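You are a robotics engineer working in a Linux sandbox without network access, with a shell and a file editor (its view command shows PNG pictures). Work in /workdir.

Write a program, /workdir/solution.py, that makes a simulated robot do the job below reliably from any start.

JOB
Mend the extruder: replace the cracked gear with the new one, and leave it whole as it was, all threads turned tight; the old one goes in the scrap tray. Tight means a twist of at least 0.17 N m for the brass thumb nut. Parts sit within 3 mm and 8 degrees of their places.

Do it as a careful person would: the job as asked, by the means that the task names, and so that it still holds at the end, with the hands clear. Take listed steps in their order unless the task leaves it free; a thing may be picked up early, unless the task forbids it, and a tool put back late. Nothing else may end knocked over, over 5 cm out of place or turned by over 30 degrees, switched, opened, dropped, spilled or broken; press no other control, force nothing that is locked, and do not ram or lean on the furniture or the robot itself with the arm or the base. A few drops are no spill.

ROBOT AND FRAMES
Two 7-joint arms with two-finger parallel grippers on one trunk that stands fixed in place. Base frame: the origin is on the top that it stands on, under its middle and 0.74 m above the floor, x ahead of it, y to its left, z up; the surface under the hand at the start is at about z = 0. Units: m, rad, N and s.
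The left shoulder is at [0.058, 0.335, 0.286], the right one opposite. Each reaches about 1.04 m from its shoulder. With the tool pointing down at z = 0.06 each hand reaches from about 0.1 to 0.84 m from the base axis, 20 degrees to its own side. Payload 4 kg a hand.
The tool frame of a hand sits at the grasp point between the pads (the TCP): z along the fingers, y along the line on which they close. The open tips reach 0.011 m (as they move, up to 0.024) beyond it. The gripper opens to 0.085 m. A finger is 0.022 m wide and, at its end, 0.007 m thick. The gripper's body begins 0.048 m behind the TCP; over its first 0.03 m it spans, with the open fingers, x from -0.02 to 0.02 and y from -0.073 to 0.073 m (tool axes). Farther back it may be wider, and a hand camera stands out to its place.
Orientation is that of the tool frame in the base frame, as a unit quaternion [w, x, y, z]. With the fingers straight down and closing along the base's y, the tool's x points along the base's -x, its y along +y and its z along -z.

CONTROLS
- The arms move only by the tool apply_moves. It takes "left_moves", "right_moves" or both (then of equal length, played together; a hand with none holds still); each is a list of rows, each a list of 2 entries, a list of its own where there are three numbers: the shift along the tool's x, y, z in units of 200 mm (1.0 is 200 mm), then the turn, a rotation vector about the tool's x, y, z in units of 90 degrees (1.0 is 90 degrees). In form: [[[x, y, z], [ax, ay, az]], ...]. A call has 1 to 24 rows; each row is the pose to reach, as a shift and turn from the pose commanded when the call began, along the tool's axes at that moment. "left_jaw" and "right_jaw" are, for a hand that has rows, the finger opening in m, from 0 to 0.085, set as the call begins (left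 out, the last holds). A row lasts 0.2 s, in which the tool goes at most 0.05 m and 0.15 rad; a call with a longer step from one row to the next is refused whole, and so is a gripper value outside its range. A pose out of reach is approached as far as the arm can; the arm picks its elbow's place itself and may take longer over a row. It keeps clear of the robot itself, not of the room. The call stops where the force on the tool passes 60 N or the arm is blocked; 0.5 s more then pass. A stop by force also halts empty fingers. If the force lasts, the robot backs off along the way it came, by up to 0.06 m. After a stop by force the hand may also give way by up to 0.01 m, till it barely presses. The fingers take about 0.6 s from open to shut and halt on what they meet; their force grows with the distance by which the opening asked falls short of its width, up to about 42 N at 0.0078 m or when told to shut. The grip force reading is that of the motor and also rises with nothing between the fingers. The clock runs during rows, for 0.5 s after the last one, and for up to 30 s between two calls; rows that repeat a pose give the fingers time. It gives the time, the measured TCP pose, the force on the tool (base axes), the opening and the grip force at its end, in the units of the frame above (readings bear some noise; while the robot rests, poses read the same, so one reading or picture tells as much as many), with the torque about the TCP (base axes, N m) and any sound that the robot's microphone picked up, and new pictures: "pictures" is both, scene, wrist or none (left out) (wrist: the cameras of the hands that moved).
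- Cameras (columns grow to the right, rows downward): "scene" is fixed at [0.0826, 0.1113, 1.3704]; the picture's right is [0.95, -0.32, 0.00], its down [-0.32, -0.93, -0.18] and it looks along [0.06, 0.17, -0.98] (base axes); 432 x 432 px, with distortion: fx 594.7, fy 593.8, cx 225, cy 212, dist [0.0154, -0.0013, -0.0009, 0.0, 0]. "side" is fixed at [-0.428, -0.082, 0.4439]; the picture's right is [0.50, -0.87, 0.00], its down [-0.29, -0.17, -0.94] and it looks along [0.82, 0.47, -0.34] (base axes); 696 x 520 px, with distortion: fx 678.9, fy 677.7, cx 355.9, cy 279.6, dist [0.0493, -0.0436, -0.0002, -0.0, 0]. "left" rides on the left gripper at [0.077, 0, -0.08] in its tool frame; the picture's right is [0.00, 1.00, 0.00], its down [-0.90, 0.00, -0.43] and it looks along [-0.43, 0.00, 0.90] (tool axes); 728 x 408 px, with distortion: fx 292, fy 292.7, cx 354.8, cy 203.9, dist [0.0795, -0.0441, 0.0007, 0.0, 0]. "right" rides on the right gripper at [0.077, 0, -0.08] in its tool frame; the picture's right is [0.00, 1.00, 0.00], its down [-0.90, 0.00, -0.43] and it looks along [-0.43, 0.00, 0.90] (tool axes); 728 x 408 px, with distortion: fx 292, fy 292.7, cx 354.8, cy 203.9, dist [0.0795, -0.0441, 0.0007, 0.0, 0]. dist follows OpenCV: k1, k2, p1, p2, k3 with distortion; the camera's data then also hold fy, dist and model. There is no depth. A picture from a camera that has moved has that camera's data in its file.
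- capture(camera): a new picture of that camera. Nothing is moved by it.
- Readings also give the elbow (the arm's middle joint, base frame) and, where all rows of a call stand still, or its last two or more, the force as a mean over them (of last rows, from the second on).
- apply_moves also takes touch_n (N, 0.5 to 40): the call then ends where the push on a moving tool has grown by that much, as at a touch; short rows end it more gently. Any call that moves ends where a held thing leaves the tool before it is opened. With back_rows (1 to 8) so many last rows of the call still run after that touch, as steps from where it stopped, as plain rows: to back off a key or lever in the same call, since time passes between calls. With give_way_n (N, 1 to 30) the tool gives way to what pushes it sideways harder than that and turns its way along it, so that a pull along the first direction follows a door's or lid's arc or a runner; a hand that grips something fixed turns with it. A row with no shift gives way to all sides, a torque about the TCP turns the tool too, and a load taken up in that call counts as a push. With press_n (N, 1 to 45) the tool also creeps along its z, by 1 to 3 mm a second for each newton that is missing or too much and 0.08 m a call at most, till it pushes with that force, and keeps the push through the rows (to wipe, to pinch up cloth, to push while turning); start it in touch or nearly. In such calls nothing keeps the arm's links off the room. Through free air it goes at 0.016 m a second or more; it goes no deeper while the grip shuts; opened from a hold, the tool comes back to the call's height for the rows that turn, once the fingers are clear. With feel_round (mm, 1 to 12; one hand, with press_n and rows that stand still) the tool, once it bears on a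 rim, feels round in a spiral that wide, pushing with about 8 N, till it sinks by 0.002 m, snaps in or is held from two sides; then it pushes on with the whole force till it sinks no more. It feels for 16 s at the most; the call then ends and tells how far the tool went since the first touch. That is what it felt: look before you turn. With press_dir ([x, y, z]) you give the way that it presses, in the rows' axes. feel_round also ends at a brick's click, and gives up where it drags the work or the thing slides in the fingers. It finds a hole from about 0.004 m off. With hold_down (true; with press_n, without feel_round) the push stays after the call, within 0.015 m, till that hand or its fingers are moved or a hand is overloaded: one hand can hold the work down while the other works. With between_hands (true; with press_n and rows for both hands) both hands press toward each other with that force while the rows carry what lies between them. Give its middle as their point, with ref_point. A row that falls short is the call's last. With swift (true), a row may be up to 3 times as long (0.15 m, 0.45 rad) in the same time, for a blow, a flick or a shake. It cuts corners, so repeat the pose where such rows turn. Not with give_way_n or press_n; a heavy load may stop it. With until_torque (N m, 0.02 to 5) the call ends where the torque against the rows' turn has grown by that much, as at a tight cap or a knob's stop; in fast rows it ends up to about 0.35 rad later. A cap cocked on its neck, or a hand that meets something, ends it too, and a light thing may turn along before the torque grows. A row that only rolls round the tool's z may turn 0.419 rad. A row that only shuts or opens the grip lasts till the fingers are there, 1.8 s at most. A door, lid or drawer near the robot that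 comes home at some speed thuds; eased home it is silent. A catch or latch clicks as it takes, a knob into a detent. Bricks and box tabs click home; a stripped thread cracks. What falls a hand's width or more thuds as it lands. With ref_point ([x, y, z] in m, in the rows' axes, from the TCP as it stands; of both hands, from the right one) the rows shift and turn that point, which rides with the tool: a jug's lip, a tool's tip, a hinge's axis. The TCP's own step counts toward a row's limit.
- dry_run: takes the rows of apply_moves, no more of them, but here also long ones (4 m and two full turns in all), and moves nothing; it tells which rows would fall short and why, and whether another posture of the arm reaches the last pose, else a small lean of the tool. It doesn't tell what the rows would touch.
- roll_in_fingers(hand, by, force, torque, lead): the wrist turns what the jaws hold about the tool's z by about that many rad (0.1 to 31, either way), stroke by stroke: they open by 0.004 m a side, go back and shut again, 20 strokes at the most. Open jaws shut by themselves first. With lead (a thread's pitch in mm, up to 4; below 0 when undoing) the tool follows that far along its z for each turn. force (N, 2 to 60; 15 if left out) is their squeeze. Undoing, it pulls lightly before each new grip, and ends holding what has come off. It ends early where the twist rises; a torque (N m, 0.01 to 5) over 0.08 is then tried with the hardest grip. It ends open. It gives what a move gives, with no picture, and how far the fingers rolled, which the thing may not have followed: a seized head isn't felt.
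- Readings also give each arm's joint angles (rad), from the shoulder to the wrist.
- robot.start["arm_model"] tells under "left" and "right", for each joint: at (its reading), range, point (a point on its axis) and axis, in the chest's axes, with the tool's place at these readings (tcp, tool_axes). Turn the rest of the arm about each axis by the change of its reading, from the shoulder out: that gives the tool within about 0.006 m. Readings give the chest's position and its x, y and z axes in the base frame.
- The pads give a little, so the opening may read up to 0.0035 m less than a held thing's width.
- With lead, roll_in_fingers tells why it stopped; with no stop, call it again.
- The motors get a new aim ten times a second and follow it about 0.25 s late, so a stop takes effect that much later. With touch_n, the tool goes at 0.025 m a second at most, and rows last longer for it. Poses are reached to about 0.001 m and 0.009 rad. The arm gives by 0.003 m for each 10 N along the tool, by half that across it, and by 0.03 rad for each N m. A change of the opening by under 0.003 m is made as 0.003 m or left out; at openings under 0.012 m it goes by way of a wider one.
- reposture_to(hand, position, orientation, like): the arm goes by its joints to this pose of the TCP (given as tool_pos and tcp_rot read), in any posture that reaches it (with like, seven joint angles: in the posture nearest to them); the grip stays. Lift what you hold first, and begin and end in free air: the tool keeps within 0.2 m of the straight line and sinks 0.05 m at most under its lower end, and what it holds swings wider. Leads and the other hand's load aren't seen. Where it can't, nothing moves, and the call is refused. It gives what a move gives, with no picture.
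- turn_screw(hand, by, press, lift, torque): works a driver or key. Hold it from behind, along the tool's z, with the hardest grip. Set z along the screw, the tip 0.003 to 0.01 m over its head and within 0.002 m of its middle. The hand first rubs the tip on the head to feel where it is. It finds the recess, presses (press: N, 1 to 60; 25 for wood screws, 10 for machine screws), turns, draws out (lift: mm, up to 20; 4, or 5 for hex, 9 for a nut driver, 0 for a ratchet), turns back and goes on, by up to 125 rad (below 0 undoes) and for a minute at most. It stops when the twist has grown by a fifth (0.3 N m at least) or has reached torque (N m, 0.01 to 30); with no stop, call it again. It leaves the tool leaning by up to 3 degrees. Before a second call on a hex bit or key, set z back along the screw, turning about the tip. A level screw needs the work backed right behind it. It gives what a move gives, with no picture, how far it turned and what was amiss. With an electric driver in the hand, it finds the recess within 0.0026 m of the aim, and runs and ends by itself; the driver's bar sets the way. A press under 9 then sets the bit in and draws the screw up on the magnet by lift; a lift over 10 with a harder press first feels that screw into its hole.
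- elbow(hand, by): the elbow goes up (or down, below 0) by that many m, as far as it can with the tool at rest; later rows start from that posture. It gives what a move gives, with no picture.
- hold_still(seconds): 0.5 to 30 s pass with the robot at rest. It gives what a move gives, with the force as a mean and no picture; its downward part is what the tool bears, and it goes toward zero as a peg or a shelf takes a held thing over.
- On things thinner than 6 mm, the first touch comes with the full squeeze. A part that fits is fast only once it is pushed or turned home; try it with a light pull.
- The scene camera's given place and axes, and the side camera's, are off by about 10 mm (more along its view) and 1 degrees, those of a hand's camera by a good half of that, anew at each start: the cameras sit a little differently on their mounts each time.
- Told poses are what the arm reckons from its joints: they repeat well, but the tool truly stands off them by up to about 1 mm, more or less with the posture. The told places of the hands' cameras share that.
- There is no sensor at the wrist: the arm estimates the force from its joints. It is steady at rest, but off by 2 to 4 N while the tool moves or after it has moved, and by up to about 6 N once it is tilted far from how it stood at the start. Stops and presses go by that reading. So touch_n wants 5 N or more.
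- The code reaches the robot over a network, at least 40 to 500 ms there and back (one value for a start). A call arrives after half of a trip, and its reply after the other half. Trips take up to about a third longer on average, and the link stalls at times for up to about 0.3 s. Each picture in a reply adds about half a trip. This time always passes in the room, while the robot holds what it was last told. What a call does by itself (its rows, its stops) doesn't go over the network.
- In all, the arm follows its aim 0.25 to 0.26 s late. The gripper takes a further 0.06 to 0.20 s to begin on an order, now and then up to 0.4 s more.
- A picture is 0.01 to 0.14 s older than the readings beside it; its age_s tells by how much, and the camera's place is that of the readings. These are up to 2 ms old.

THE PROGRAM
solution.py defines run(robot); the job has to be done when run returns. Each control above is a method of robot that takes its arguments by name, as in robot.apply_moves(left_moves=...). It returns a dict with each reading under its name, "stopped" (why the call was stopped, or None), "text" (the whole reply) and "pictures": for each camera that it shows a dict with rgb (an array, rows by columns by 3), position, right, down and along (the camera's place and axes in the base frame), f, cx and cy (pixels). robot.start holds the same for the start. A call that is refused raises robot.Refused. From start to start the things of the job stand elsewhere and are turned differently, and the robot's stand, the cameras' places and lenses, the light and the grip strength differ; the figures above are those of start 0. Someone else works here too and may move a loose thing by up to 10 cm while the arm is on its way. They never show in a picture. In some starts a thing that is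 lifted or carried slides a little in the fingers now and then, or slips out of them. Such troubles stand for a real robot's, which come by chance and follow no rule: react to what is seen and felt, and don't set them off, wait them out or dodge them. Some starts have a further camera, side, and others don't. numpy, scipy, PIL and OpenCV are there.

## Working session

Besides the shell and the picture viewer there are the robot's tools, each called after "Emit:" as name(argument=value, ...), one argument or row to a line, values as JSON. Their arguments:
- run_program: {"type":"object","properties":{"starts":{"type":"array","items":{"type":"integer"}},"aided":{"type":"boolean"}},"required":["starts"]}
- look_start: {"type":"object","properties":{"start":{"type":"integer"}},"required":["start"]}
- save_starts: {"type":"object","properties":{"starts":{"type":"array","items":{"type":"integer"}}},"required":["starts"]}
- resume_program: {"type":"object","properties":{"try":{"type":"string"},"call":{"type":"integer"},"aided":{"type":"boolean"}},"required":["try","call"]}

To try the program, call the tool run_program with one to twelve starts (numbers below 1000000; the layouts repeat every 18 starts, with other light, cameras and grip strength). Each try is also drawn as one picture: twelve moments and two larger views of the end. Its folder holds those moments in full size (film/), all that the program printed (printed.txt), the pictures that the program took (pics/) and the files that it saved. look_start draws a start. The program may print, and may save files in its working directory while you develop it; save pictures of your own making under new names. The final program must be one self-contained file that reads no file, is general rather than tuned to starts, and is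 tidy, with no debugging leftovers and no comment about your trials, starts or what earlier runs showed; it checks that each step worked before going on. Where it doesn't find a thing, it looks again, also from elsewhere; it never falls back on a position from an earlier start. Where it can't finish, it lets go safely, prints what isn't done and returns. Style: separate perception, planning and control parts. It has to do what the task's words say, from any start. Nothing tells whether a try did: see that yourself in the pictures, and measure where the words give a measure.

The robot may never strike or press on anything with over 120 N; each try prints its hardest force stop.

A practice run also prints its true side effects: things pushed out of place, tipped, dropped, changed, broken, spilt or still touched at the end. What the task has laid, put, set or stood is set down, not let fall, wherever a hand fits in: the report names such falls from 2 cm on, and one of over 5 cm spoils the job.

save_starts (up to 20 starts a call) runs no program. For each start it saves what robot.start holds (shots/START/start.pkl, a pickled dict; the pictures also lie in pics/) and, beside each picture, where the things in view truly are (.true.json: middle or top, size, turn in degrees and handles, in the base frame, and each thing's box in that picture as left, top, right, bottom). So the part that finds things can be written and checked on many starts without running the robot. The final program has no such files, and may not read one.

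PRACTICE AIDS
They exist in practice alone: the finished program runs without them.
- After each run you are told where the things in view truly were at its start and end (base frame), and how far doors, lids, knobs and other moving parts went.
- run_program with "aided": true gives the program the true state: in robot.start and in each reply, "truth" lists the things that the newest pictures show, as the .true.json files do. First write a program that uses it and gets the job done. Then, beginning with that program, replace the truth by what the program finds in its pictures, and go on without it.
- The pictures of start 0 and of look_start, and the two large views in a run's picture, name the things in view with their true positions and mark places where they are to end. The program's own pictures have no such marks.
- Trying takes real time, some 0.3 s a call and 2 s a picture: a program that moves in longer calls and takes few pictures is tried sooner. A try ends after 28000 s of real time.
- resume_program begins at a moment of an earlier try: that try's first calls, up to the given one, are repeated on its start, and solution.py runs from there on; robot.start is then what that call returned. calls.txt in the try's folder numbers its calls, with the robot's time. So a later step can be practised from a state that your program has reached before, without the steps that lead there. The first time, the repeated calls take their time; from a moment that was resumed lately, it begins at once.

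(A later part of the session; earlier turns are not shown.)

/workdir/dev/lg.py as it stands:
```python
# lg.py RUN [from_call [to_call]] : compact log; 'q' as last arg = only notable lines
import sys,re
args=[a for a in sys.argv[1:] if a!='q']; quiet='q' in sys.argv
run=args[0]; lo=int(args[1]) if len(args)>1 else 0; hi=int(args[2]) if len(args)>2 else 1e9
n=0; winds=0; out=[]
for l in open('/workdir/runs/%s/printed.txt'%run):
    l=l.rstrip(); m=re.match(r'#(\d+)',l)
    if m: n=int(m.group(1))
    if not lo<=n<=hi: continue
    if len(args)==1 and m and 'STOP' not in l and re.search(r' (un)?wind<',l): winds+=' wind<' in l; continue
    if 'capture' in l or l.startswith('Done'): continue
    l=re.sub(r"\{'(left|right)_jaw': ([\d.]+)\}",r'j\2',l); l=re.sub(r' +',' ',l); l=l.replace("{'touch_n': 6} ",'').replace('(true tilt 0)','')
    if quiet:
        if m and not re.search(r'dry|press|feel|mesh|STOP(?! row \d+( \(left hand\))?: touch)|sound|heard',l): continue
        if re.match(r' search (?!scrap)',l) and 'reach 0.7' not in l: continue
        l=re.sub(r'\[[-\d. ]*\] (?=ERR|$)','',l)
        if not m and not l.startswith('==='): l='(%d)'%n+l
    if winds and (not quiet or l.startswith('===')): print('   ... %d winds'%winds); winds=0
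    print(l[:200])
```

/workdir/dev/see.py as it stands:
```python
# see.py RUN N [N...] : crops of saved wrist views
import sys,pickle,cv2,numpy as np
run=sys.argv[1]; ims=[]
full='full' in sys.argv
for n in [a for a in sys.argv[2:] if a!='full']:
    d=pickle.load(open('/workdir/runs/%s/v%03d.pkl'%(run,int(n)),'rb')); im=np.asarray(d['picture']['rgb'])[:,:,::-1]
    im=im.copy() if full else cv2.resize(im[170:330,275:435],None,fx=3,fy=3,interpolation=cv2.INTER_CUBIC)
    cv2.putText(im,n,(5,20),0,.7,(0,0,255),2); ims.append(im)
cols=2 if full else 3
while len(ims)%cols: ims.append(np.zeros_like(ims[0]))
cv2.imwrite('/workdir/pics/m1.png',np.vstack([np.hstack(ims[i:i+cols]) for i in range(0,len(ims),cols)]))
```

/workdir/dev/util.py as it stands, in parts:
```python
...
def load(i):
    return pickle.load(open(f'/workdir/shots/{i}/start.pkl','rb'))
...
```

Emit:
run_program(
  starts=[7,12,6,14],
  aided=true,
)

```text
start 7: the program ran to its end; ended at 452 s after 165 calls; force stops 0; side effects: none; picture: runs/018_start7/film.png
truly, at the start (base frame, m): gear middle [0.124, 0.066, 0.013], turned 128.0 degrees; idler bridge middle [0.088, 0.19, 0.055], turned 97.0 degrees; brass thumb nut middle [0.094, 0.135, 0.078], turned 97.0 degrees; brass thumb nut middle [0.081, 0.246, 0.078], turned 97.0 degrees; cracked gear middle [0.087, 0.198, 0.052], turned 97.0 degrees; tray top [0.122, -0.196, 0.004], turned 91.0 degrees
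truly, at the end (base frame, m): gear middle [0.124, 0.066, 0.013], turned 128.0 degrees; idler bridge middle [0.088, 0.19, 0.055], turned 97.0 degrees; brass thumb nut middle [0.209, 0.19, 0.007], turned 139.0 degrees; brass thumb nut middle [0.081, 0.246, 0.083], turned 123.0 degrees; cracked gear middle [0.087, 0.198, 0.052], turned 97.0 degrees; tray top [0.122, -0.196, 0.004], turned 91.0 degrees; leaflet middle [-0.19, 0.026, 0.133], turned 102.0 degrees; orange t-shirt middle [-0.05, 0.708, 0.002], its own corners (two of the hem, then the upper outer ends) [[0.161, 0.9, 0.002], [0.2, 0.569, 0.002], [-0.135, 0.444, 0.003], [-0.194, 0.945, 0.003]], the middle of its top edge [-0.251, 0.684, 0.002], 100% lying open
0} p[0.0855 0.2423 0.1056] y-40.4 l15.2 o0.0240 g43 F[-2.3, 2.4, -4.0] q7 -1.76  
#152 t416.9 r unwind<take_nut_off n10 {'right_jaw': 0.035} p[0.0818 0.2401 0.1056] y-92.5 l15.0 o0.0348 g0 F[-1.0, -2.2, 1.0] q7 -2.65  
#153 t420.3 r wind<take_nut_off n12 {'right_jaw': 0.0} p[0.0855 0.2421 0.1063] y-40.0 l14.9 o0.0240 g42 F[-0.6, 0.4, -4.9] q7 -1.76  
#154 t423.3 r unwind<take_nut_off n10 {'right_jaw': 0.035} p[0.0819 0.2408 0.106 ] y-91.9 l15.0 o0.0348 g0 F[-1.1, -0.8, 1.7] q7 -2.64  
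#155 t426.6 r wind<take_nut_off n12 {'right_jaw': 0.0} p[0.0857 0.2421 0.1061] y-39.9 l14.8 o0.0244 g43 F[1.5, 1.8, -5.6] q7 -1.77  
#156 t429.6 r unwind<take_nut_off n10 {'right_jaw': 0.035} p[0.0807 0.2399 0.1057] y-92.2 l15.1 o0.0352 g0 F[0.5, -0.8, 1.6] q7 -2.66  
#157 t433.0 r wind<take_nut_off n12 {'right_jaw': 0.0} p[0.085  0.2427 0.1065] y-40.1 l15.0 o0.0244 g43 F[-1.6, 1.5, -2.5] q7 -1.78  
#158 t435.9 r unwind<take_nut_off n10 {'right_jaw': 0.035} p[0.0818 0.2406 0.1062] y-92.1 l15.0 o0.0352 g0 F[0.5, -1.4, 0.6] q7 -2.66  
#159 t439.3 r wind<take_nut_off n12 {'right_jaw': 0.0} p[0.0853 0.2427 0.1063] y-40.1 l14.9 o0.0236 g42 F[1.2, 2.9, -4.5] q7 -1.79  
#160 t442.2 r unwind<take_nut_off n10 {'right_jaw': 0.035} p[0.0805 0.2404 0.1064] y-92.3 l14.9 o0.0348 g0 F[-1.0, -1.0, -0.3] q7 -2.67  
#161 t446.4 r wind<take_nut_off n12 {'right_jaw': 0.0} p[0.086  0.2418 0.109 ] y-39.9 l15.0 o0.0240 g43 F[-1.7, -0.6, 1.3] q7 -1.79  
#162 capture right look<note_hold<take_nut_off
   hold thumb nut 0.78 moved [ 0.6 -0.3  0. ] in hand [ 2.9 -0.2 29.9] ERR [ 1.3 -0.9  0.4] yaw -0.0 (true tilt 0)
#163 t448.4 r go<take_nut_off n1  p[0.0855 0.242  0.1189] y-39.9 l15.0 o0.0000 g34 F[-0.2, 0.9, 0.6] q7 -1.80 STOP row 1: the held thing left the tool 
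   TROUBLE Dropped the thumb nut slipped out of the fingers
Stopped while taking the second nut off: the thumb nut slipped out of the fingers.
Not done: taking the second nut off, taking the bridge off, scrapping the cracked gear, fitting the new gear, fitting the bridge, tightening the second nut, tightening the first nut.
#164 t450.1 r set_jaw<stand_down n1 {'right_jaw': 0.035} p[0.0855 0.2419 0.1187] y-39.9 l15.0 o0.0348 g0 F[-0.3, 0.9, 0.6] q7 -1.80  
#165 t452.1 r go<stand_down n2  p[0.0871 0.2412 0.1495] y-39.9 l15.0 o0.0348 g0 F[-0.7, 0.8, 1.1] q7 -1.83  
   TROUBLE Blocked the right hand was held up (out of reach)
The right hand stays where it is: the right hand was held up (out of reach).
real 530 s, cpu 11 s, calls 165, pictures 12

start 12: the program ran to its end; ended at 745 s after 368 calls; force stops 0; side effects: none; picture: runs/018_start12/film.png
truly, at the start (base frame, m): gear middle [0.321, 0.417, 0.013], turned 56.0 degrees; idler bridge middle [0.085, 0.183, 0.055], turned -136.0 degrees; brass thumb nut middle [0.125, 0.222, 0.078], turned -136.0 degrees; brass thumb nut middle [0.044, 0.145, 0.078], turned -136.0 degrees; cracked gear middle [0.079, 0.178, 0.052], turned -136.0 degrees; tray top [0.4, 0.537, 0.004], turned -117.0 degrees; leaflet middle [0.403, 0.181, 0.133], turned -133.0 degrees; scrap tray middle [0.4, 0.537, 0.015], turned -117.0 degrees
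truly, at the end (base frame, m): gear middle [0.079, 0.178, 0.052], turned -152.0 degrees; idler bridge middle [0.085, 0.184, 0.055], turned -136.0 degrees; brass thumb nut middle [0.125, 0.222, 0.078], turned -168.0 degrees; brass thumb nut middle [0.044, 0.145, 0.078], turned -42.0 degrees; cracked gear middle [0.402, 0.539, 0.017], turned -75.0 degrees; tray top [0.4, 0.537, 0.004], turned -117.0 degrees; leaflet middle [0.403, 0.181, 0.133], turned -133.0 degrees
.6, -0.1] q7 -1.18  
#349 t703.8 r wind<put_nut_on n10 {'right_jaw': 0.022} p[0.1259 0.2221 0.0994] y-97.7 l-0.2 o0.0238 g16 F[2.4, -0.2, 0.5] q7 -2.71  
#350 t707.0 r unwind<put_nut_on n10 {'right_jaw': 0.035} p[0.126  0.2225 0.0994] y55.0 l-0.2 o0.0353 g0 F[0.6, -1.8, -0.3] q7 -1.19  
#351 t710.1 r wind<put_nut_on n10 {'right_jaw': 0.022} p[0.1258 0.2227 0.0992] y-97.2 l0.1 o0.0238 g17 F[2.6, -0.4, -0.6] q7 -2.70  
#352 t713.6 r unwind<put_nut_on n10 {'right_jaw': 0.035} p[0.1253 0.2215 0.0997] y55.7 l0.2 o0.0353 g0 F[-0.3, -1.7, 0.2] q7 -1.18  
#353 t716.6 r wind<put_nut_on n10 {'right_jaw': 0.022} p[0.1259 0.2219 0.099 ] y-97.2 l-0.3 o0.0238 g17 F[1.8, -4.5, 0.0] q7 -2.70  
#354 t720.1 r unwind<put_nut_on n10 {'right_jaw': 0.035} p[0.1257 0.2228 0.0992] y55.3 l0.3 o0.0353 g0 F[-0.6, -2.1, 0.5] q7 -1.18  
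#355 t723.9 r wind<put_nut_on n10 {'right_jaw': 0.022} p[0.1258 0.2219 0.0995] y-96.9 l0.3 o0.0241 g17 F[0.5, 0.1, 1.9] q7 -2.70  
#356 t725.8 r unwind<tighten<put_nut_on n5 {'right_jaw': 0.035} p[0.1263 0.2217 0.0993] y-62.8 l-0.1 o0.0353 g0 F[-0.2, -1.3, 1.1] q7 -2.39  
#357 t727.1 r set_jaw<tighten<put_nut_on n1 {'right_jaw': 0.0} p[0.1263 0.2214 0.0993] y-63.1 l-0.1 o0.0245 g45 F[-1.5, -3.1, 2.4] q7 -2.39  
#358 capture right look<tighten<put_nut_on
#359 t730.7 r tighten<put_nut_on n7 {'until_torque': 0.55} p[0.1259 0.2223 0.0993] y-91.9 l-0.1 o0.0238 g45 F[-0.8, -0.6, -1.7] q7 -2.81 STOP row 7: the torque grew by the amount asked 
#360 t732.5 r unwind<tighten<put_nut_on n5 {'right_jaw': 0.035} p[0.1265 0.2223 0.0991] y-62.7 l0.3 o0.0349 g0 F[0.4, -0.8, 0.6] q7 -2.40  
#361 t733.9 r set_jaw<tighten<put_nut_on n1 {'right_jaw': 0.0} p[0.1257 0.2221 0.0992] y-62.7 l0.3 o0.0241 g45 F[-0.4, -2.0, 2.1] q7 -2.40  
#362 capture right look<tighten<put_nut_on
#363 t736.5 r tighten<put_nut_on n7 {'until_torque': 0.55} p[0.1258 0.2231 0.0993] y-96.1 l0.1 o0.0241 g45 F[2.5, -0.3, 0.1] q7 -2.90  
#364 capture right look<tighten<put_nut_on
   flute -7.2 q 0.75 true -168.0 z 0.078 err 3.3
   flute -9.9 q 0.59 true -168.0 z 0.078 err 0.6
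#365 t739.3 r unwind<put_nut_on n7 {'right_jaw': 0.035} p[0.1256 0.2228 0.1001] y-20.8 l-0.2 o0.0349 g0 F[-0.3, -2.2, 0.4] q7 -2.10  
#366 t740.4 r go<put_nut_on n2  p[0.125  0.2228 0.1698] y-20.7 l-0.2 o0.0349 g0 F[0.2, -1.8, 0.3] q7 -2.05  
Done: tightening the first nut.
#368 t744.9 r go<retire<stand_down n14  p[0.372  0.0571 0.3399] y-0.2 l0.2 o0.0349 g0 F[0.9, -1.1, 0.8] q7 -1.10  
real 940 s, cpu 22 s, calls 368, pictures 53

start 6: the program ran to its end; ended at 708 s after 344 calls; force stops 0; side effects: none; picture: runs/018_start6/film.png
truly, at the start (base frame, m): gear middle [0.139, 0.269, 0.013], turned 90.0 degrees; idler bridge middle [0.066, 0.157, 0.055], turned -133.0 degrees; brass thumb nut middle [0.105, 0.197, 0.078], turned -133.0 degrees; brass thumb nut middle [0.028, 0.116, 0.078], turned -133.0 degrees; cracked gear middle [0.061, 0.151, 0.052], turned -133.0 degrees; tray top [0.296, 0.346, 0.004], turned -54.0 degrees; leaflet middle [0.371, 0.043, 0.133], turned -123.0 degrees; scrap tray middle [0.296, 0.346, 0.015], turned -54.0 degrees
truly, at the end (base frame, m): gear middle [0.061, 0.151, 0.052], turned 61.0 degrees; idler bridge middle [0.066, 0.157, 0.055], turned -133.0 degrees; brass thumb nut middle [0.105, 0.197, 0.078], turned -99.0 degrees; brass thumb nut middle [0.028, 0.116, 0.079], turned -71.0 degrees; cracked gear middle [0.296, 0.345, 0.017], turned 178.0 degrees; tray top [0.296, 0.346, 0.004], turned -54.0 degrees; leaflet middle [0.371, 0.043, 0.133], turned -123.0 degrees
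675.5 r unwind<tighten<put_nut_on n5 {'right_jaw': 0.035} p[0.1041 0.1977 0.1   ] y-61.4 l-0.3 o0.0356 g0 F[-0.6, -0.8, 0.4] q7 -2.42  
#325 t676.7 r set_jaw<tighten<put_nut_on n1 {'right_jaw': 0.0} p[0.1045 0.1979 0.1001] y-61.2 l-0.4 o0.0245 g34 F[-1.4, -0.2, 0.6] q7 -2.41  
#326 capture right look<tighten<put_nut_on
#327 t680.4 r tighten<put_nut_on n7 {'until_torque': 0.55} p[0.105  0.1969 0.0999] y-94.2 l-0.1 o0.0245 g34 F[-1.5, -1.7, 1.5] q7 -2.88  
#328 capture right look<tighten<put_nut_on
   flute 0.6 q 0.64 true -98.0 z 0.078 err 8.6
   flute -7.9 q 0.63 true -98.0 z 0.078 err 0.1
#329 t684.2 r unwind<put_nut_on n10 {'right_jaw': 0.035} p[0.1048 0.1969 0.0995] y58.9 l0.1 o0.0353 g0 F[0.0, -2.8, 0.1] q7 -0.93  
#330 t687.5 r wind<put_nut_on n10 {'right_jaw': 0.022} p[0.105  0.1981 0.0975] y-95.1 l0.2 o0.0245 g18 F[0.9, 1.4, 1.7] q7 -2.68  
#331 t689.5 r unwind<tighten<put_nut_on n5 {'right_jaw': 0.035} p[0.1048 0.1977 0.0991] y-61.2 l0.3 o0.0353 g0 F[-0.8, -0.6, 1.9] q7 -2.38  
#332 t690.5 r set_jaw<tighten<put_nut_on n1 {'right_jaw': 0.0} p[0.1047 0.1978 0.0992] y-61.2 l0.4 o0.0239 g34 F[-1.0, -0.2, 1.8] q7 -2.38  
#333 capture right look<tighten<put_nut_on
#334 t692.6 r tighten<put_nut_on n7 {'until_torque': 0.55} p[0.1049 0.1978 0.0992] y-94.5 l-0.2 o0.0245 g34 F[0.6, -1.4, 1.3] q7 -2.86  
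#335 capture right look<tighten<put_nut_on
   flute -7.5 q 0.47 true -99.0 z 0.078 err 1.5
   flute -8.6 q 0.73 true -99.0 z 0.078 err 0.4
#336 t694.8 r unwind<tighten<put_nut_on n5 {'right_jaw': 0.035} p[0.1054 0.1975 0.0999] y-61.2 l-0.1 o0.0353 g0 F[-1.2, -1.2, 1.7] q7 -2.40  
#337 t696.1 r set_jaw<tighten<put_nut_on n1 {'right_jaw': 0.0} p[0.1049 0.1974 0.1   ] y-61.1 l-0.1 o0.0239 g34 F[-0.6, -1.5, 2.2] q7 -2.40  
#338 capture right look<tighten<put_nut_on
#339 t699.0 r tighten<put_nut_on n7 {'until_torque': 0.55} p[0.1049 0.1973 0.0994] y-94.6 l-0.2 o0.0245 g34 F[0.1, -0.7, 0.9] q7 -2.89  
#340 capture right look<tighten<put_nut_on
   flute -8.9 q 0.55 true -99.0 z 0.078 err 0.1
   flute -9.2 q 0.70 true -99.0 z 0.078 err -0.2
#341 t701.8 r unwind<put_nut_on n7 {'right_jaw': 0.035} p[0.105  0.1974 0.0985] y-17.9 l-0.1 o0.0353 g0 F[-0.8, 0.1, 0.2] q7 -2.12  
#342 t703.5 r go<put_nut_on n2  p[0.1049 0.1971 0.1679] y-18.1 l0.1 o0.0353 g0 F[0.0, -0.6, 0.7] q7 -2.07  
Done: tightening the first nut.
#344 t708.1 r go<retire<stand_down n14  p[0.372  0.0403 0.3562] y-0.1 l-0.5 o0.0353 g0 F[-1.9, -0.2, 0.9] q7 -1.08  
real 914 s, cpu 18 s, calls 344, pictures 50

start 14: the program ran to its end; ended at 219 s after 108 calls; force stops 0; side effects: ex nut0 is still touched; picture: runs/018_start14/film.png
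truly, at the start (base frame, m): gear middle [0.193, 0.335, 0.013], turned 122.0 degrees; idler bridge middle [0.111, 0.221, 0.055], turned -138.0 degrees; brass thumb nut middle [0.153, 0.258, 0.078], turned -138.0 degrees; brass thumb nut middle [0.07, 0.183, 0.078], turned -138.0 degrees; cracked gear middle [0.106, 0.215, 0.052], turned -138.0 degrees; tray top [0.462, 0.517, 0.004], turned -111.0 degrees; leaflet middle [0.443, 0.073, 0.133], turned -130.0 degrees; scrap tray middle [0.462, 0.517, 0.015], turned -111.0 degrees
truly, at the end (base frame, m): gear middle [0.193, 0.335, 0.013], turned 122.0 degrees; idler bridge middle [0.111, 0.221, 0.055], turned -138.0 degrees; brass thumb nut middle [0.374, 0.079, 0.317], turned -10.0 degrees; brass thumb nut middle [0.07, 0.183, 0.078], turned -138.0 degrees; cracked gear middle [0.106, 0.215, 0.052], turned -138.0 degrees; tray top [0.462, 0.517, 0.004], turned -111.0 degrees; leaflet middle [0.443, 0.073, 0.133], turned -130.0 degrees
h_n': 6} p[0.1914 0.1193 0.0349] y178.6 l-0.0 o0.0133 g37 F[-0.2, 0.0, 2.6] q7 1.17 STOP row 8: touch 
   TROUBLE Dropped the thumb nut slipped out of the fingers
#85 t185.4 r go<travel<travel_to_any n5  p[0.2069 0.1202 0.1989] y178.7 l-0.3 o0.0133 g37 F[0.7, 0.6, -0.2] q7 1.40  
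#86 capture right look<look_at<hunt
   search thumb nut reach 0.22 score 0.22 [0.2775 0.1011 0.    ] 
   locate thumb nut NONE
#88 t190.3 r go<retire<hunt n9  p[0.37   0.0612 0.3406] y178.7 l-0.1 o0.0133 g36 F[1.5, -0.4, 0.6] q7 1.86  
#90 t193.9 r go<travel<travel_to_any n10  p[0.28   0.1632 0.1996] y158.5 l30.4 o0.0133 g37 F[0.1, 0.4, 2.1] q7 0.89  
#91 capture right look<look_at<hunt
   search thumb nut reach 0.22 score 0.17 [0.5243 0.0404 0.    ] 
   locate thumb nut NONE
#93 t197.1 r go<travel<travel_to_any n4  p[0.2881 0.2404 0.1996] y159.7 l-0.3 o0.0133 g37 F[1.5, 0.8, 0.7] q7 1.26  
#94 capture right look<look_at<hunt
   search thumb nut reach 0.22 score 0.21 [0.3859 0.2178 0.    ] 
   locate thumb nut NONE
#96 t200.5 r go<travel<travel_to_any n5  p[0.1505 0.2269 0.2015] y131.5 l-19.7 o0.0129 g36 F[0.8, -0.3, -1.4] q7 0.66  
#97 capture right look<look_at<hunt
   search thumb nut reach 0.22 score 0.46 [0.0538 0.156  0.    ] 
   locate thumb nut NONE
#99 t206.7 r go<travel<travel_to_any n19  p[0.0374 0.1546 0.1989] y39.2 l19.9 o0.0129 g36 F[1.0, 1.0, 0.8] q7 -0.92  
#100 capture right look<look_at<hunt
   search thumb nut reach 0.22 score 0.44 [0.0511 0.1659 0.    ] 
   locate thumb nut NONE
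#102 t211.1 r go<travel<travel_to_any n9  p[ 0.1526 -0.0055  0.1994] y38.3 l19.8 o0.0129 g37 F[0.6, 1.0, -0.8] q7 -0.60  
#103 capture right look<look_at<hunt
   search thumb nut reach 0.22 score 0.31 [0.0825 0.1389 0.    ] 
   locate thumb nut NONE
#105 t214.8 r go<travel<travel_to_any n6  p[ 0.24   -0.0605  0.1998] y80.0 l0.1 o0.0129 g37 F[0.1, 0.6, 0.0] q7 0.22  
#106 capture right look<look_at<hunt
   search thumb nut reach 0.22 score 0.23 [ 0.2293 -0.1159  0.    ] 
   locate thumb nut NONE
   TROUBLE Trouble the thumb nut is nowhere to be seen
Stopped while taking the first nut off: the thumb nut is nowhere to be seen.
Not done: taking the first nut off, taking the second nut off, taking the bridge off, scrapping the cracked gear, fitting the new gear, fitting the bridge, tightening the second nut, tightening the first nut.
#108 t218.9 r go<retire<stand_down n9  p[0.3711 0.0624 0.3397] y80.0 l0.0 o0.0129 g37 F[-0.9, 0.1, -0.9] q7 0.29  
real 264 s, cpu 14 s, calls 108, pictures 18
```

```bash
cd /workdir; python dev/lg.py 018_start14 | cut -c1-190 | sed -n 1,70p
```

```text
=== step 0 begins after call 0
#1 t0.9 l go<survey n1 p[0.4053 0.6214 0.3477] y-180.0 l0.0 o0.0851 g0 F[0.0, 0.0, 0.0] q7 -2.32
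#2 t2.0 r go<survey n1 p[0.3705 0.0624 0.3405] y-179.9 l-0.1 o0.0851 g0 F[0.4, 0.7, 0.4] q7 2.24
 search extruder reach 0.7 score 0.71 [0.1136 0.1916 0. ] ERR [ 2.6 -29.4 0. ] yaw -177.3 
#5 t7.8 l go<retire<ready n10 p[0.0611 0.8097 0.3494] y-180.0 l0.1 o0.0851 g0 F[0.3, -0.3, -0.6] q7 -1.36
#8 t11.2 r go<travel<travel_to_any n7 p[0.1284 0.1908 0.3397] y174.4 l0.3 o0.0851 g0 F[0.7, 0.0, -0.8] q7 1.58
 search extruder reach 0.1 score 0.74 [0.1053 0.2228 0. ]
 locate extruder 0.73 [0.1046 0.223 0.0021] ERR [-5.9 2.3 2.1] yaw -0.2 
 search extruder reach 0.06 score 0.71 [0.114 0.1918 0. ] ERR [ 3. -29.2 0. ] yaw -177.3 
 search extruder reach 0.06 score 0.64 [0.114 0.1918 0. ] ERR [ 3. -29.2 0. ] yaw -177.3 
 search extruder reach 0.06 score 0.64 [0.114 0.1918 0. ] ERR [ 3. -29.2 0. ] yaw -177.3 
#12 t16.0 r go<travel<travel_to_any n7 p[0.1589 0.2184 0.216 ] y175.0 l-0.5 o0.0851 g0 F[1.2, 0.2, -0.8] q7 1.64
 search extruder reach 0.035 score 0.77 [0.1067 0.223 0. ]
 locate extruder 0.70 [ 0.1062 0.2233 -0.0006] ERR [-4.6 2.4 -0.6] yaw 0.3 
#15 t18.9 r go<travel<travel_to_any n4 p[0.1458 0.2079 0.1464] y-166.2 l-20.0 o0.0851 g0 F[0.8, 0.2, -0.4] q7 2.10
 search extruder reach 0.035 score 0.74 [0.1056 0.2213 0. ]
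 locate extruder 0.66 [0.1065 0.2217 0.0014] ERR [-4.3 1. 1.4] yaw 0.2 
#18 t21.8 r go<travel<travel_to_any n4 p[0.202 0.2451 0.1466] y171.4 l-0.0 o0.0851 g0 F[2.0, -0.2, -0.9] q7 1.66
 search extruder reach 0.035 score 0.16 [0.1115 0.2169 0. ]
 locate extruder 0.74 [ 0.1114 0.2203 -0.0001] ERR [ 0.3 -1.1 -0.1] yaw 0.3 
#21 t27.1 r go<travel<travel_to_any n16 p[0.1619 0.2189 0.1657] y84.7 l0.1 o0.0851 g0 F[2.3, -0.1, 0.0] q7 0.28
 search extruder reach 0.035 score 0.32 [0.1112 0.2192 0. ]
 locate extruder 0.76 [0.111 0.2202 0.0002] ERR [-0.6 -0.8 0.2] yaw 0.2 
#24 t33.1 r go<travel<travel_to_any n19 p[0.1448 0.2559 0.1453] y-23.6 l9.8 o0.0851 g0 F[0.2, 0.0, -1.1] q7 -1.32
 search extruder reach 0.035 score 0.57 [0.111 0.2192 0. ]
 locate extruder 0.73 [0.1132 0.2194 0.0018] ERR [ 1.2 -1.4 1.8] yaw -0.2 
#27 t36.1 r go<travel<travel_to_any n4 p[0.1133 0.1853 0.1459] y-1.4 l30.0 o0.0851 g0 F[-1.3, -0.6, -0.1] q7 -0.76
 search extruder reach 0.035 score 0.27 [0.1123 0.2193 0. ]
 locate extruder 0.61 [0.1138 0.2184 0.0012] ERR [ 1.4 -2.4 1.2] yaw -0.7 
 calibrate True 7 [-2.8 2.8 2.7 -6.2 -1.6 0.5] [0.1109 0.2199 0. ] -137.7836340530585 ERR [-0.1 -1.1 -0. ] yaw 0.2  [0.74 0.82 0.73 0.75 0.73 0.78 0.57]
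 search extruder reach 0.06 score 0.68 [0.1026 0.2219 0. ] ERR [-8.4 0.9 0. ] yaw -179.0 
 search extruder reach 0.06 score 0.63 [0.1036 0.2219 0. ] ERR [-7.4 0.9 0. ] yaw -177.3 
 search extruder reach 0.06 score 0.63 [0.1036 0.2219 0. ] ERR [-7.4 0.9 0. ] yaw -177.3 
 search new gear reach 0.7 score 0.84 [0.1913 0.3372 0. ] ERR [-1.8 2.2 0. ] yaw 3.0 
 search new gear reach 0.7 score 0.85 [0.1913 0.3372 0. ] ERR [-1.8 2.2 0. ] yaw 3.0 
 search new gear reach 0.7 score 0.87 [0.1913 0.3372 0. ] ERR [-1.8 2.2 0. ] yaw 3.0 
 search scrap tray reach 0.7 score 1.00 [0.4608 0.5247 0. ]
 search scrap tray reach 0.7 score 1.00 [0.4607 0.5247 0. ]
 search scrap tray reach 0.7 score 1.00 [0.4601 0.5247 0. ]
=== step 1 begins after call 28
#30 t44.4 r go<travel<find_stroke n6 j0.035 p[0.1511 0.2576 0.1295] y-37.2 l-0.1 o0.0347 g0 F[0.0, 0.0, -0.4] q7 -1.65
 stroke lean 0 from -95 to 21
#35 t48.3 r descend<take_nut_off n7 p[0.1525 0.2575 0.0998] y-36.6 l-0.0 o0.0347 g0 F[0.8, 1.1, 0.0] q7 -1.62
   ... 19 winds
 hold thumb nut 0.72 moved [0.6 0.4 0. ] in hand [-0.4 -0.2 27.1] ERR [ 0.2 -0.8 0.4] yaw 0.0 
#75 t166.8 r go<take_nut_off n1 p[0.1522 0.2572 0.1163] y20.9 l-0.2 o0.0241 g36 F[0.5, -0.9, 0.0] q7 -1.39
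#76 t168.4 r take_nut_off n3 p[0.1524 0.2578 0.1169] y-36.8 l-0.0 o0.0241 g37 F[-0.1, -0.9, -0.5] q7 -2.00
#77 t169.6 r go<take_nut_off n1 p[0.1529 0.2575 0.1365] y-36.7 l0.0 o0.0241 g37 F[-0.7, 0.6, 0.8] q7 -1.99
#78 dry travel<set_down<park | right hand would fall short: row 1 (row 1: the arm would meet the other arm; short by 0.015 m and 0.0 rad; another posture of the arm reaches the last pose)
#80 t174.8 r go<travel<set_down n15 p[0.1739 0.1812 0.1367] y82.8 l-0.2 o0.0241 g36 F[1.8, 0.9, -0.3] q7 -0.15
#81 t178.5 r go<travel<set_down n14 p[0.1907 0.1201 0.0962] y178.7 l-0.7 o0.0241 g37 F[0.9, 0.7, -0.4] q7 1.25
#82 t179.6 r go<set_down<park n1 p[0.1901 0.1203 0.0631] y179.1 l-0.3 o0.0241 g37 F[1.2, 0.9, -0.9] q7 1.22
#83 t182.1 r descend<set_down<park n9 p[0.1914 0.1193 0.0349] y178.6 l-0.0 o0.0133 g37 F[-0.2, 0.0, 2.6] q7 1.17 STOP row 8: touch
 TROUBLE Dropped the thumb nut slipped out of the fingers
#85 t185.4 r go<travel<travel_to_any n5 p[0.2069 0.1202 0.1989] y178.7 l-0.3 o0.0133 g37 F[0.7, 0.6, -0.2] q7 1.40
 search thumb nut reach 0.22 score 0.22 [0.2775 0.1011 0. ]
 locate thumb nut NONE
#88 t190.3 r go<retire<hunt n9 p[0.37 0.0612 0.3406] y178.7 l-0.1 o0.0133 g36 F[1.5, -0.4, 0.6] q7 1.86
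#90 t193.9 r go<travel<travel_to_any n10 p[0.28 0.1632 0.1996] y158.5 l30.4 o0.0133 g37 F[0.1, 0.4, 2.1] q7 0.89
 search thumb nut reach 0.22 score 0.17 [0.5243 0.0404 0. ]
 locate thumb nut NONE
#93 t197.1 r go<travel<travel_to_any n4 p[0.2881 0.2404 0.1996] y159.7 l-0.3 o0.0133 g37 F[1.5, 0.8, 0.7] q7 1.26
 search thumb nut reach 0.22 score 0.21 [0.3859 0.2178 0. ]
 locate thumb nut NONE
#96 t200.5 r go<travel<travel_to_any n5 p[0.1505 0.2269 0.2015] y131.5 l-19.7 o0.0129 g36 F[0.8, -0.3, -1.4] q7 0.66
 search thumb nut reach 0.22 score 0.46 [0.0538 0.156 0. ]
 locate thumb nut NONE
#99 t206.7 r go<travel<travel_to_any n19 p[0.0374 0.1546 0.1989] y39.2 l19.9 o0.0129 g36 F[1.0, 1.0, 0.8] q7 -0.92
 search thumb nut reach 0.22 score 0.44 [0.0511 0.1659 0. ]
 locate thumb nut NONE
```

```bash
cd /workdir && python dev/lg.py 018_start7 | cut -c1-190 | sed -n 1,90p
```

```text
=== step 0 begins after call 0
#1 t1.0 l go<survey n1 p[0.3713 0.5052 0.3403] y-180.0 l0.1 o0.0852 g0 F[-0.8, 0.0, -2.1] q7 -2.55
#2 t2.1 r go<survey n1 p[0.3755 0.0222 0.3448] y179.9 l-0.0 o0.0852 g0 F[0.1, 0.2, 0.1] q7 2.30
 search extruder reach 0.7 score 0.80 [0.0876 0.1875 0. ] ERR [-0.4 -2.5 0. ] yaw 1.0 
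#5 t8.3 l go<retire<ready n11 p[0.0611 0.8097 0.3412] y-180.0 l-0.0 o0.0852 g0 F[-1.5, -0.5, 0.0] q7 -1.26
#8 t13.0 r go<travel<travel_to_any n8 p[0.103 0.1859 0.3399] y176.8 l0.0 o0.0852 g0 F[-0.4, -1.3, 0.7] q7 1.56
 search extruder reach 0.1 score 0.79 [0.0876 0.1895 0. ]
 locate extruder 0.68 [ 0.0878 0.1895 -0.0009] ERR [-0.3 -0.7 -0.9] yaw 0.1 
 search extruder reach 0.06 score 0.80 [0.0878 0.1874 0. ] ERR [-0.2 -2.6 0. ] yaw 1.0 
 search extruder reach 0.06 score 0.80 [0.0878 0.1874 0. ] ERR [-0.2 -2.6 0. ] yaw 1.0 
 search extruder reach 0.06 score 0.78 [0.0878 0.1874 0. ] ERR [-0.2 -2.6 0. ] yaw 1.0 
#12 t18.8 r go<travel<travel_to_any n7 p[0.1413 0.2019 0.216 ] y-167.7 l0.1 o0.0852 g0 F[-0.6, 0.6, 2.0] q7 1.87
 search extruder reach 0.035 score 0.66 [0.0878 0.1895 0. ]
 locate extruder 0.72 [ 0.0872 0.1889 -0.0003] ERR [-0.7 -1. -0.3] yaw 0.2 
#15 t21.9 r go<travel<travel_to_any n4 p[0.1572 0.2358 0.146 ] y177.7 l-20.2 o0.0852 g0 F[-0.3, -1.6, 0.6] q7 1.89
 search extruder reach 0.035 score 0.78 [0.0875 0.1896 0. ]
 locate extruder 0.67 [0.0884 0.1898 0.0007] ERR [-0.2 -0.6 0.7] yaw -0.0 
#18 t24.9 r go<travel<travel_to_any n4 p[0.1263 0.1809 0.1462] y160.5 l-0.0 o0.0852 g0 F[-1.0, -0.5, 0.4] q7 1.37
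 search extruder reach 0.035 score 0.65 [0.0876 0.1891 0. ]
 locate extruder 0.63 [0.087 0.1888 0.0002] ERR [-0.4 -1.2 0.2] yaw -0.0 
#21 t31.2 r go<travel<travel_to_any n19 p[0.1372 0.193 0.1662] y87.4 l-0.0 o0.0852 g0 F[-0.2, -0.9, -0.3] q7 0.29
 search extruder reach 0.035 score 0.70 [0.0886 0.1901 0. ]
 locate extruder 0.58 [0.0901 0.1921 0.0014] ERR [1.3 1.3 1.4] yaw -0.7 
#24 t35.8 r go<travel<travel_to_any n12 p[0.1956 0.2239 0.146 ] y34.1 l-0.0 o0.0852 g0 F[-0.5, -0.3, 0.8] q7 -0.44
#25 t39.0 r go<travel<travel_to_any n11 p[0.0964 0.1912 0.1462] y-19.2 l-0.1 o0.0852 g0 F[0.3, -1.5, -0.2] q7 -1.38
 search extruder reach 0.035 score 0.77 [0.0881 0.1898 0. ]
 locate extruder 0.69 [ 0.089 0.1898 -0.0001] ERR [ 0.3 -0.1 -0.1] yaw -0.5 
#28 t41.8 r go<travel<travel_to_any n3 p[0.0972 0.1903 0.1464] y-2.3 l10.2 o0.0852 g0 F[-0.7, -3.1, 1.0] q7 -0.99
 search extruder reach 0.035 score 0.72 [0.0881 0.1898 0. ]
 locate extruder 0.70 [0.0899 0.1895 0.0007] ERR [ 0.8 -0.2 0.7] yaw -0.2 
 calibrate True 7 [ 0.4 1.9 -0.7 2.9 -2.1 7.7] [0.0881 0.1898 0. ] 96.6428310190908 ERR [ 0.1 -0.2 0. ] yaw -0.4  [0.77 0.8 0.79 0.7 0.68 0.68 0.65]
 search extruder reach 0.06 score 0.80 [0.0881 0.1898 0. ] ERR [ 0.1 -0.2 0. ] yaw 1.0 
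 search extruder reach 0.06 score 0.79 [0.0881 0.1898 0. ] ERR [ 0.1 -0.2 0. ] yaw 1.0 
 search extruder reach 0.06 score 0.78 [0.0881 0.1898 0. ] ERR [ 0.1 -0.2 0. ] yaw 1.0 
 search new gear reach 0.7 score 0.96 [0.1265 0.0678 0. ] ERR [2.5 1.8 0. ] yaw 2.0 
 search new gear reach 0.7 score 0.96 [0.1265 0.0678 0. ] ERR [2.5 1.8 0. ] yaw 2.0 
 search new gear reach 0.7 score 0.96 [0.1265 0.0678 0. ] ERR [2.5 1.8 0. ] yaw 2.0 
 search scrap tray reach 0.7 score 1.00 [ 0.1303 -0.1946 0. ] ERR [ 8.3 1.4 -0. ] yaw -89.2 
 search scrap tray reach 0.7 score 0.75 [ 0.126 -0.1927 0. ] ERR [4. 3.3 0. ] yaw -4.2 
 search scrap tray reach 0.7 score 0.75 [ 0.126 -0.1927 0. ] ERR [4. 3.3 0. ] yaw -4.2 
=== step 1 begins after call 29
#31 t50.3 r go<travel<find_stroke n6 j0.035 p[0.0931 0.1337 0.1281] y44.2 l-0.2 o0.0348 g0 F[-1.8, -0.8, 0.4] q7 -0.39
 stroke lean 0 from -54 to 142
#36 t54.4 r descend<take_nut_off n6 p[0.0949 0.1343 0.0999] y43.5 l0.3 o0.0348 g0 F[0.6, -0.3, 2.7] q7 -0.37
   ... 12 winds
 hold thumb nut 0.71 moved [ 0.6 -0.2 0. ] in hand [-0.7 0.2 28.3] ERR [ 0.2 -0. -0.3] yaw 0.0 (true tilt 1)
#62 t159.0 r go<take_nut_off n1 p[0.0945 0.1341 0.1168] y141.7 l-0.4 o0.0240 g42 F[-0.5, -2.1, -1.3] q7 0.24
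#63 t161.8 r take_nut_off n5 p[0.0957 0.1334 0.1166] y43.9 l0.1 o0.0240 g44 F[-0.5, 1.3, 0.6] q7 -0.65
#64 t162.9 r go<take_nut_off n1 p[0.0955 0.1336 0.1368] y44.0 l0.1 o0.0240 g43 F[-2.9, -0.3, -0.1] q7 -0.65
#66 t166.2 r go<travel<set_down n8 p[0.209 0.1896 0.0975] y-0.9 l-0.5 o0.0240 g43 F[-0.9, -0.1, 1.6] q7 -1.12
#67 t167.4 r go<set_down<park n1 p[0.2078 0.1901 0.0643] y-0.8 l-0.5 o0.0240 g42 F[-0.3, 0.5, -0.7] q7 -1.11
#68 t170.3 r descend<set_down<park n9 p[0.2093 0.19 0.0281] y-1.1 l-0.3 o0.0240 g43 F[-1.4, -0.5, 0.7] q7 -1.08 STOP row 9: touch
#69 t171.8 r set_jaw<release<set_down n1 j0.035 p[0.2093 0.19 0.028 ] y-1.1 l-0.3 o0.0348 g0 F[-1.4, -0.2, 0.5] q7 -1.08
#70 t173.1 r go<release<set_down n2 p[0.2089 0.1896 0.0985] y-1.1 l-0.3 o0.0348 g0 F[-0.5, -2.1, 0.0] q7 -1.11
=== step 2 begins after call 70
#72 t177.3 r go<travel<find_stroke n11 j0.035 p[0.0837 0.2407 0.1312] y-66.0 l15.1 o0.0348 g0 F[-1.0, -1.9, 0.5] q7 -2.13
 stroke lean 15 from -92 to -40
#77 t182.1 r descend<take_nut_off n6 p[0.0832 0.2416 0.1026] y-66.4 l15.0 o0.0348 g0 F[-1.6, -1.1, 1.8] q7 -2.08
   ... 42 winds
 hold thumb nut 0.78 moved [ 0.6 -0.3 0. ] in hand [ 2.9 -0.2 29.9] ERR [ 1.3 -0.9 0.4] yaw -0.0 
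#163 t448.4 r go<take_nut_off n1 p[0.0855 0.242 0.1189] y-39.9 l15.0 o0.0000 g34 F[-0.2, 0.9, 0.6] q7 -1.80 STOP row 1: the held thing left the tool
 TROUBLE Dropped the thumb nut slipped out of the fingers
Stopped while taking the second nut off: the thumb nut slipped out of the fingers.
Not done: taking the second nut off, taking the bridge off, scrapping the cracked gear, fitting the new gear, fitting the bridge, tightening the second nut, tightening the first nut.
#164 t450.1 r set_jaw<stand_down n1 j0.035 p[0.0855 0.2419 0.1187] y-39.9 l15.0 o0.0348 g0 F[-0.3, 0.9, 0.6] q7 -1.80
#165 t452.1 r go<stand_down n2 p[0.0871 0.2412 0.1495] y-39.9 l15.0 o0.0348 g0 F[-0.7, 0.8, 1.1] q7 -1.83
 TROUBLE Blocked the right hand was held up (out of reach)
The right hand stays where it is: the right hand was held up (out of reach).
real 530 s, cpu 11 s, calls 165, pictures 12
```

```bash
cd /workdir && python dev/see.py 018_start14 74 86 91 94 97 100; cp pics/m1.png pics/m2.png; sed -n '75,86p' runs/018_start14/calls.txt | cut -c1-260; ls runs/018_start14 runs/018_start14/film; python - <<'EOF'
import pickle
for n in (74,86,91):
    d=pickle.load(open('/workdir/runs/018_start14/v%03d.pkl'%n,'rb')); print(n,d['hand'][0],[t for t in d['truth'] if 'nut' in t['name']])
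EOF
```

```text
75 166.8 s apply_moves
76 168.4 s apply_moves
77 169.6 s apply_moves
78 170.3 s dry_run
79 170.7 s dry_run
80 174.8 s apply_moves
81 178.5 s apply_moves
82 179.6 s apply_moves
83 182.1 s apply_moves
84 182.8 s dry_run
85 185.4 s apply_moves
86 185.8 s capture
runs/018_start14:
calls.txt
film
film.png
pics
printed.txt
solution.py
space.pkl
state1.gz
v009.pkl
v013.pkl
v016.pkl
v019.pkl
v022.pkl
v025.pkl
v028.pkl
v074.pkl
v086.pkl
v091.pkl
v094.pkl
v097.pkl
v100.pkl
v103.pkl
v106.pkl

runs/018_start14/film:
00_0s.png
01_8s.png
02_27s.png
03_42s.png
04_60s.png
05_79s.png
06_97s.png
07_115s.png
08_140s.png
09_159s.png
10_190s.png
11_219s.png
74 [0.1535 0.2572 0.1065] [{'name': 'brass thumb nut', 'centre': [0.153, 0.258, 0.086], 'size': [0.024, 0.024, 0.014], 'yaw': -92.0, 'tilt': 0, 'foot_top_z': [0.079, 0.093]}, {'name': 'brass thumb nut', 'centre': [0.07, 0.183, 0.078], 'size': [0.024, 0.024, 0.014], 'yaw': -138.0, 'tilt': 0, 'foot_top_z': [0.071, 0.085]}]
86 [0.2069 0.1202 0.1989] [{'name': 'brass thumb nut', 'centre': [0.191, 0.121, 0.176], 'size': [0.024, 0.024, 0.014], 'yaw': 88.0, 'tilt': 89, 'foot_top_z': [0.161, 0.192]}, {'name': 'brass thumb nut', 'centre': [0.07, 0.183, 0.078], 'size': [0.024, 0.024, 0.014], 'yaw': -138.0, 'tilt': 0, 'foot_top_z': [0.071, 0.085]}]
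91 [0.28   0.1632 0.1996] [{'name': 'brass thumb nut', 'centre': [0.278, 0.164, 0.172], 'size': [0.024, 0.024, 0.014], 'yaw': 77.0, 'tilt': 119, 'foot_top_z': [0.155, 0.189]}, {'name': 'brass thumb nut', 'centre': [0.07, 0.183, 0.078], 'size': [0.024, 0.024, 0.014], 'yaw': -138.0, 'tilt': 0, 'foot_top_z': [0.071, 0.085]}]
```

View /workdir/pics/m2.png

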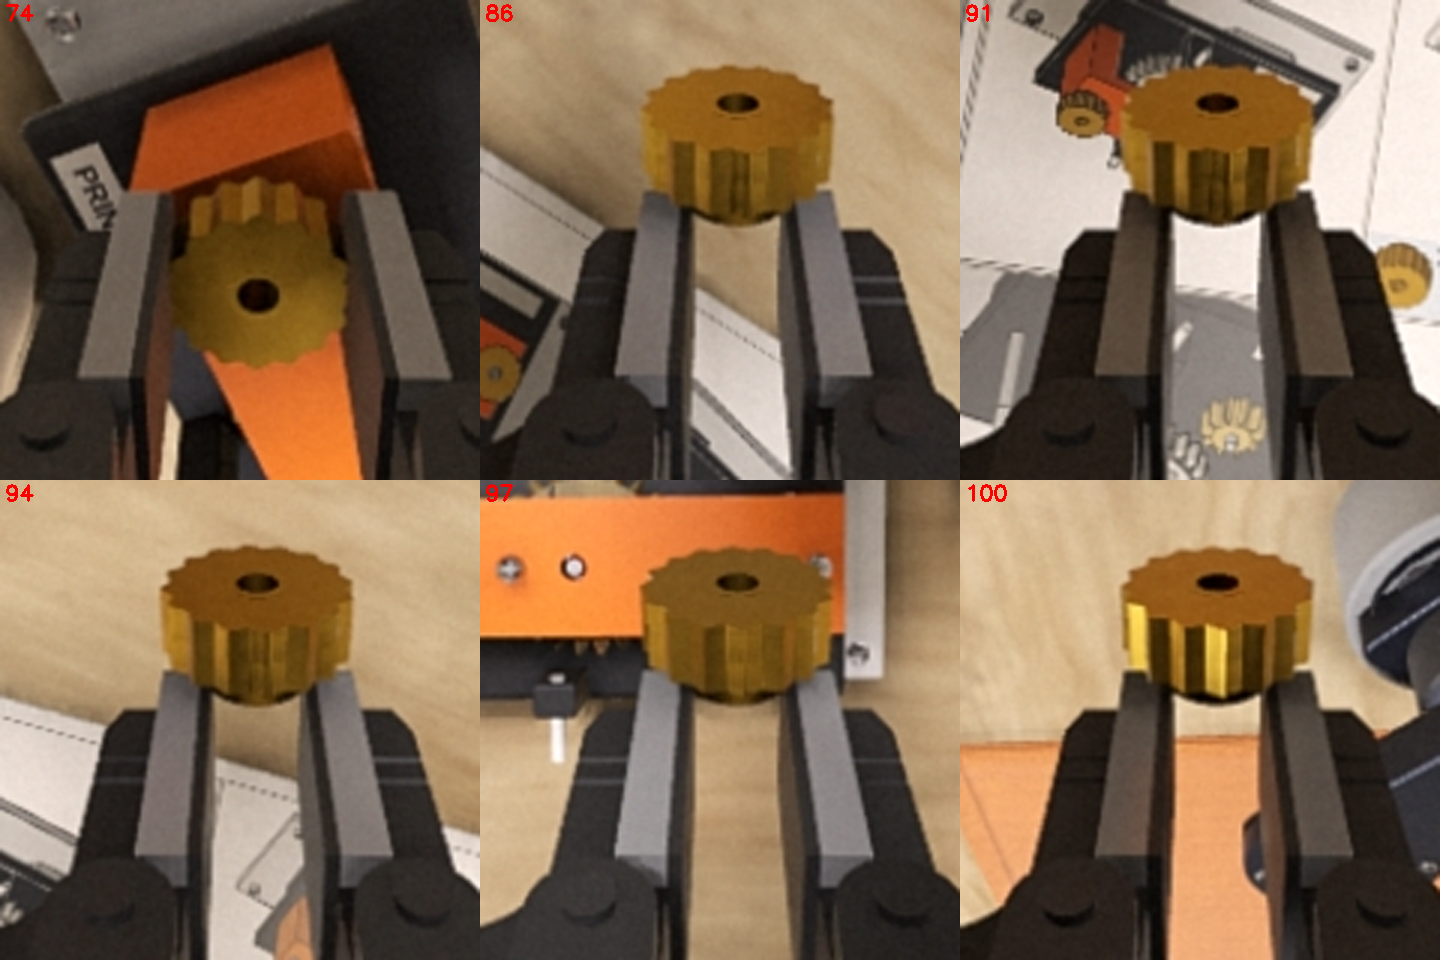

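View /workdir/runs/018_start14/film.png

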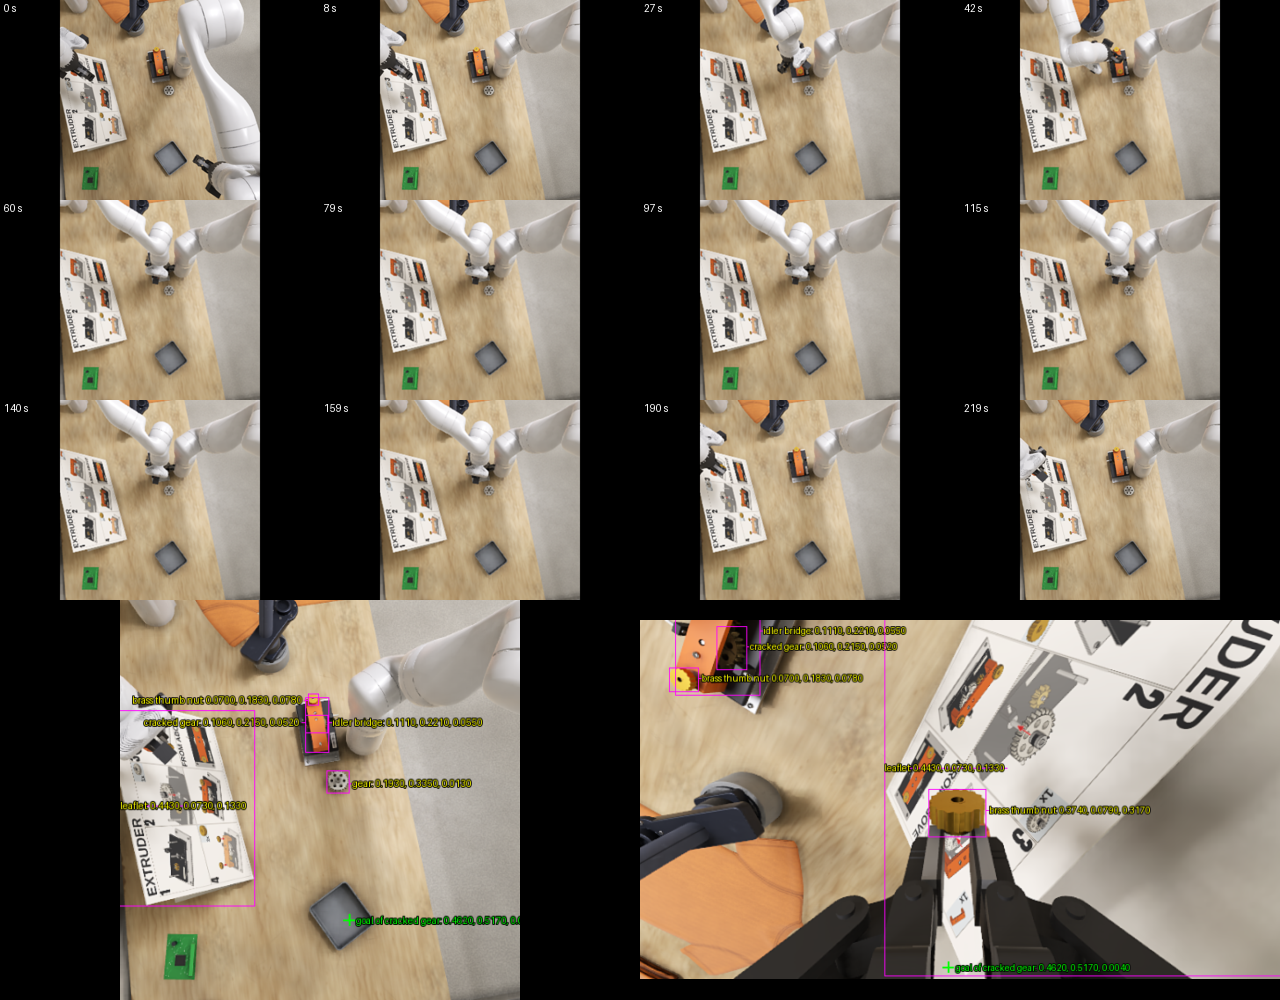

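```bash
cd /workdir && cat > solution.py <<'EOF'
import numpy as np, pickle
def run(robot):
    def shot(tag):
        r = robot.capture(camera='right')
        print(tag, r['right_tool_pos'], r['right_opening'], r['right_force'], [(t['centre'], t['yaw'], t['tilt']) for t in r['truth'] if 'nut' in t['name']])
    shot('start')
    for k in range(9):
        r = robot.apply_moves(right_moves=[[[0, 0, 0.004 / 0.2], [0, 0, 0]]], touch_n=6)
        shot('%d %s' % (k, r['stopped']))
        if r['stopped']: break
EOF
```

```text
(no output)
```

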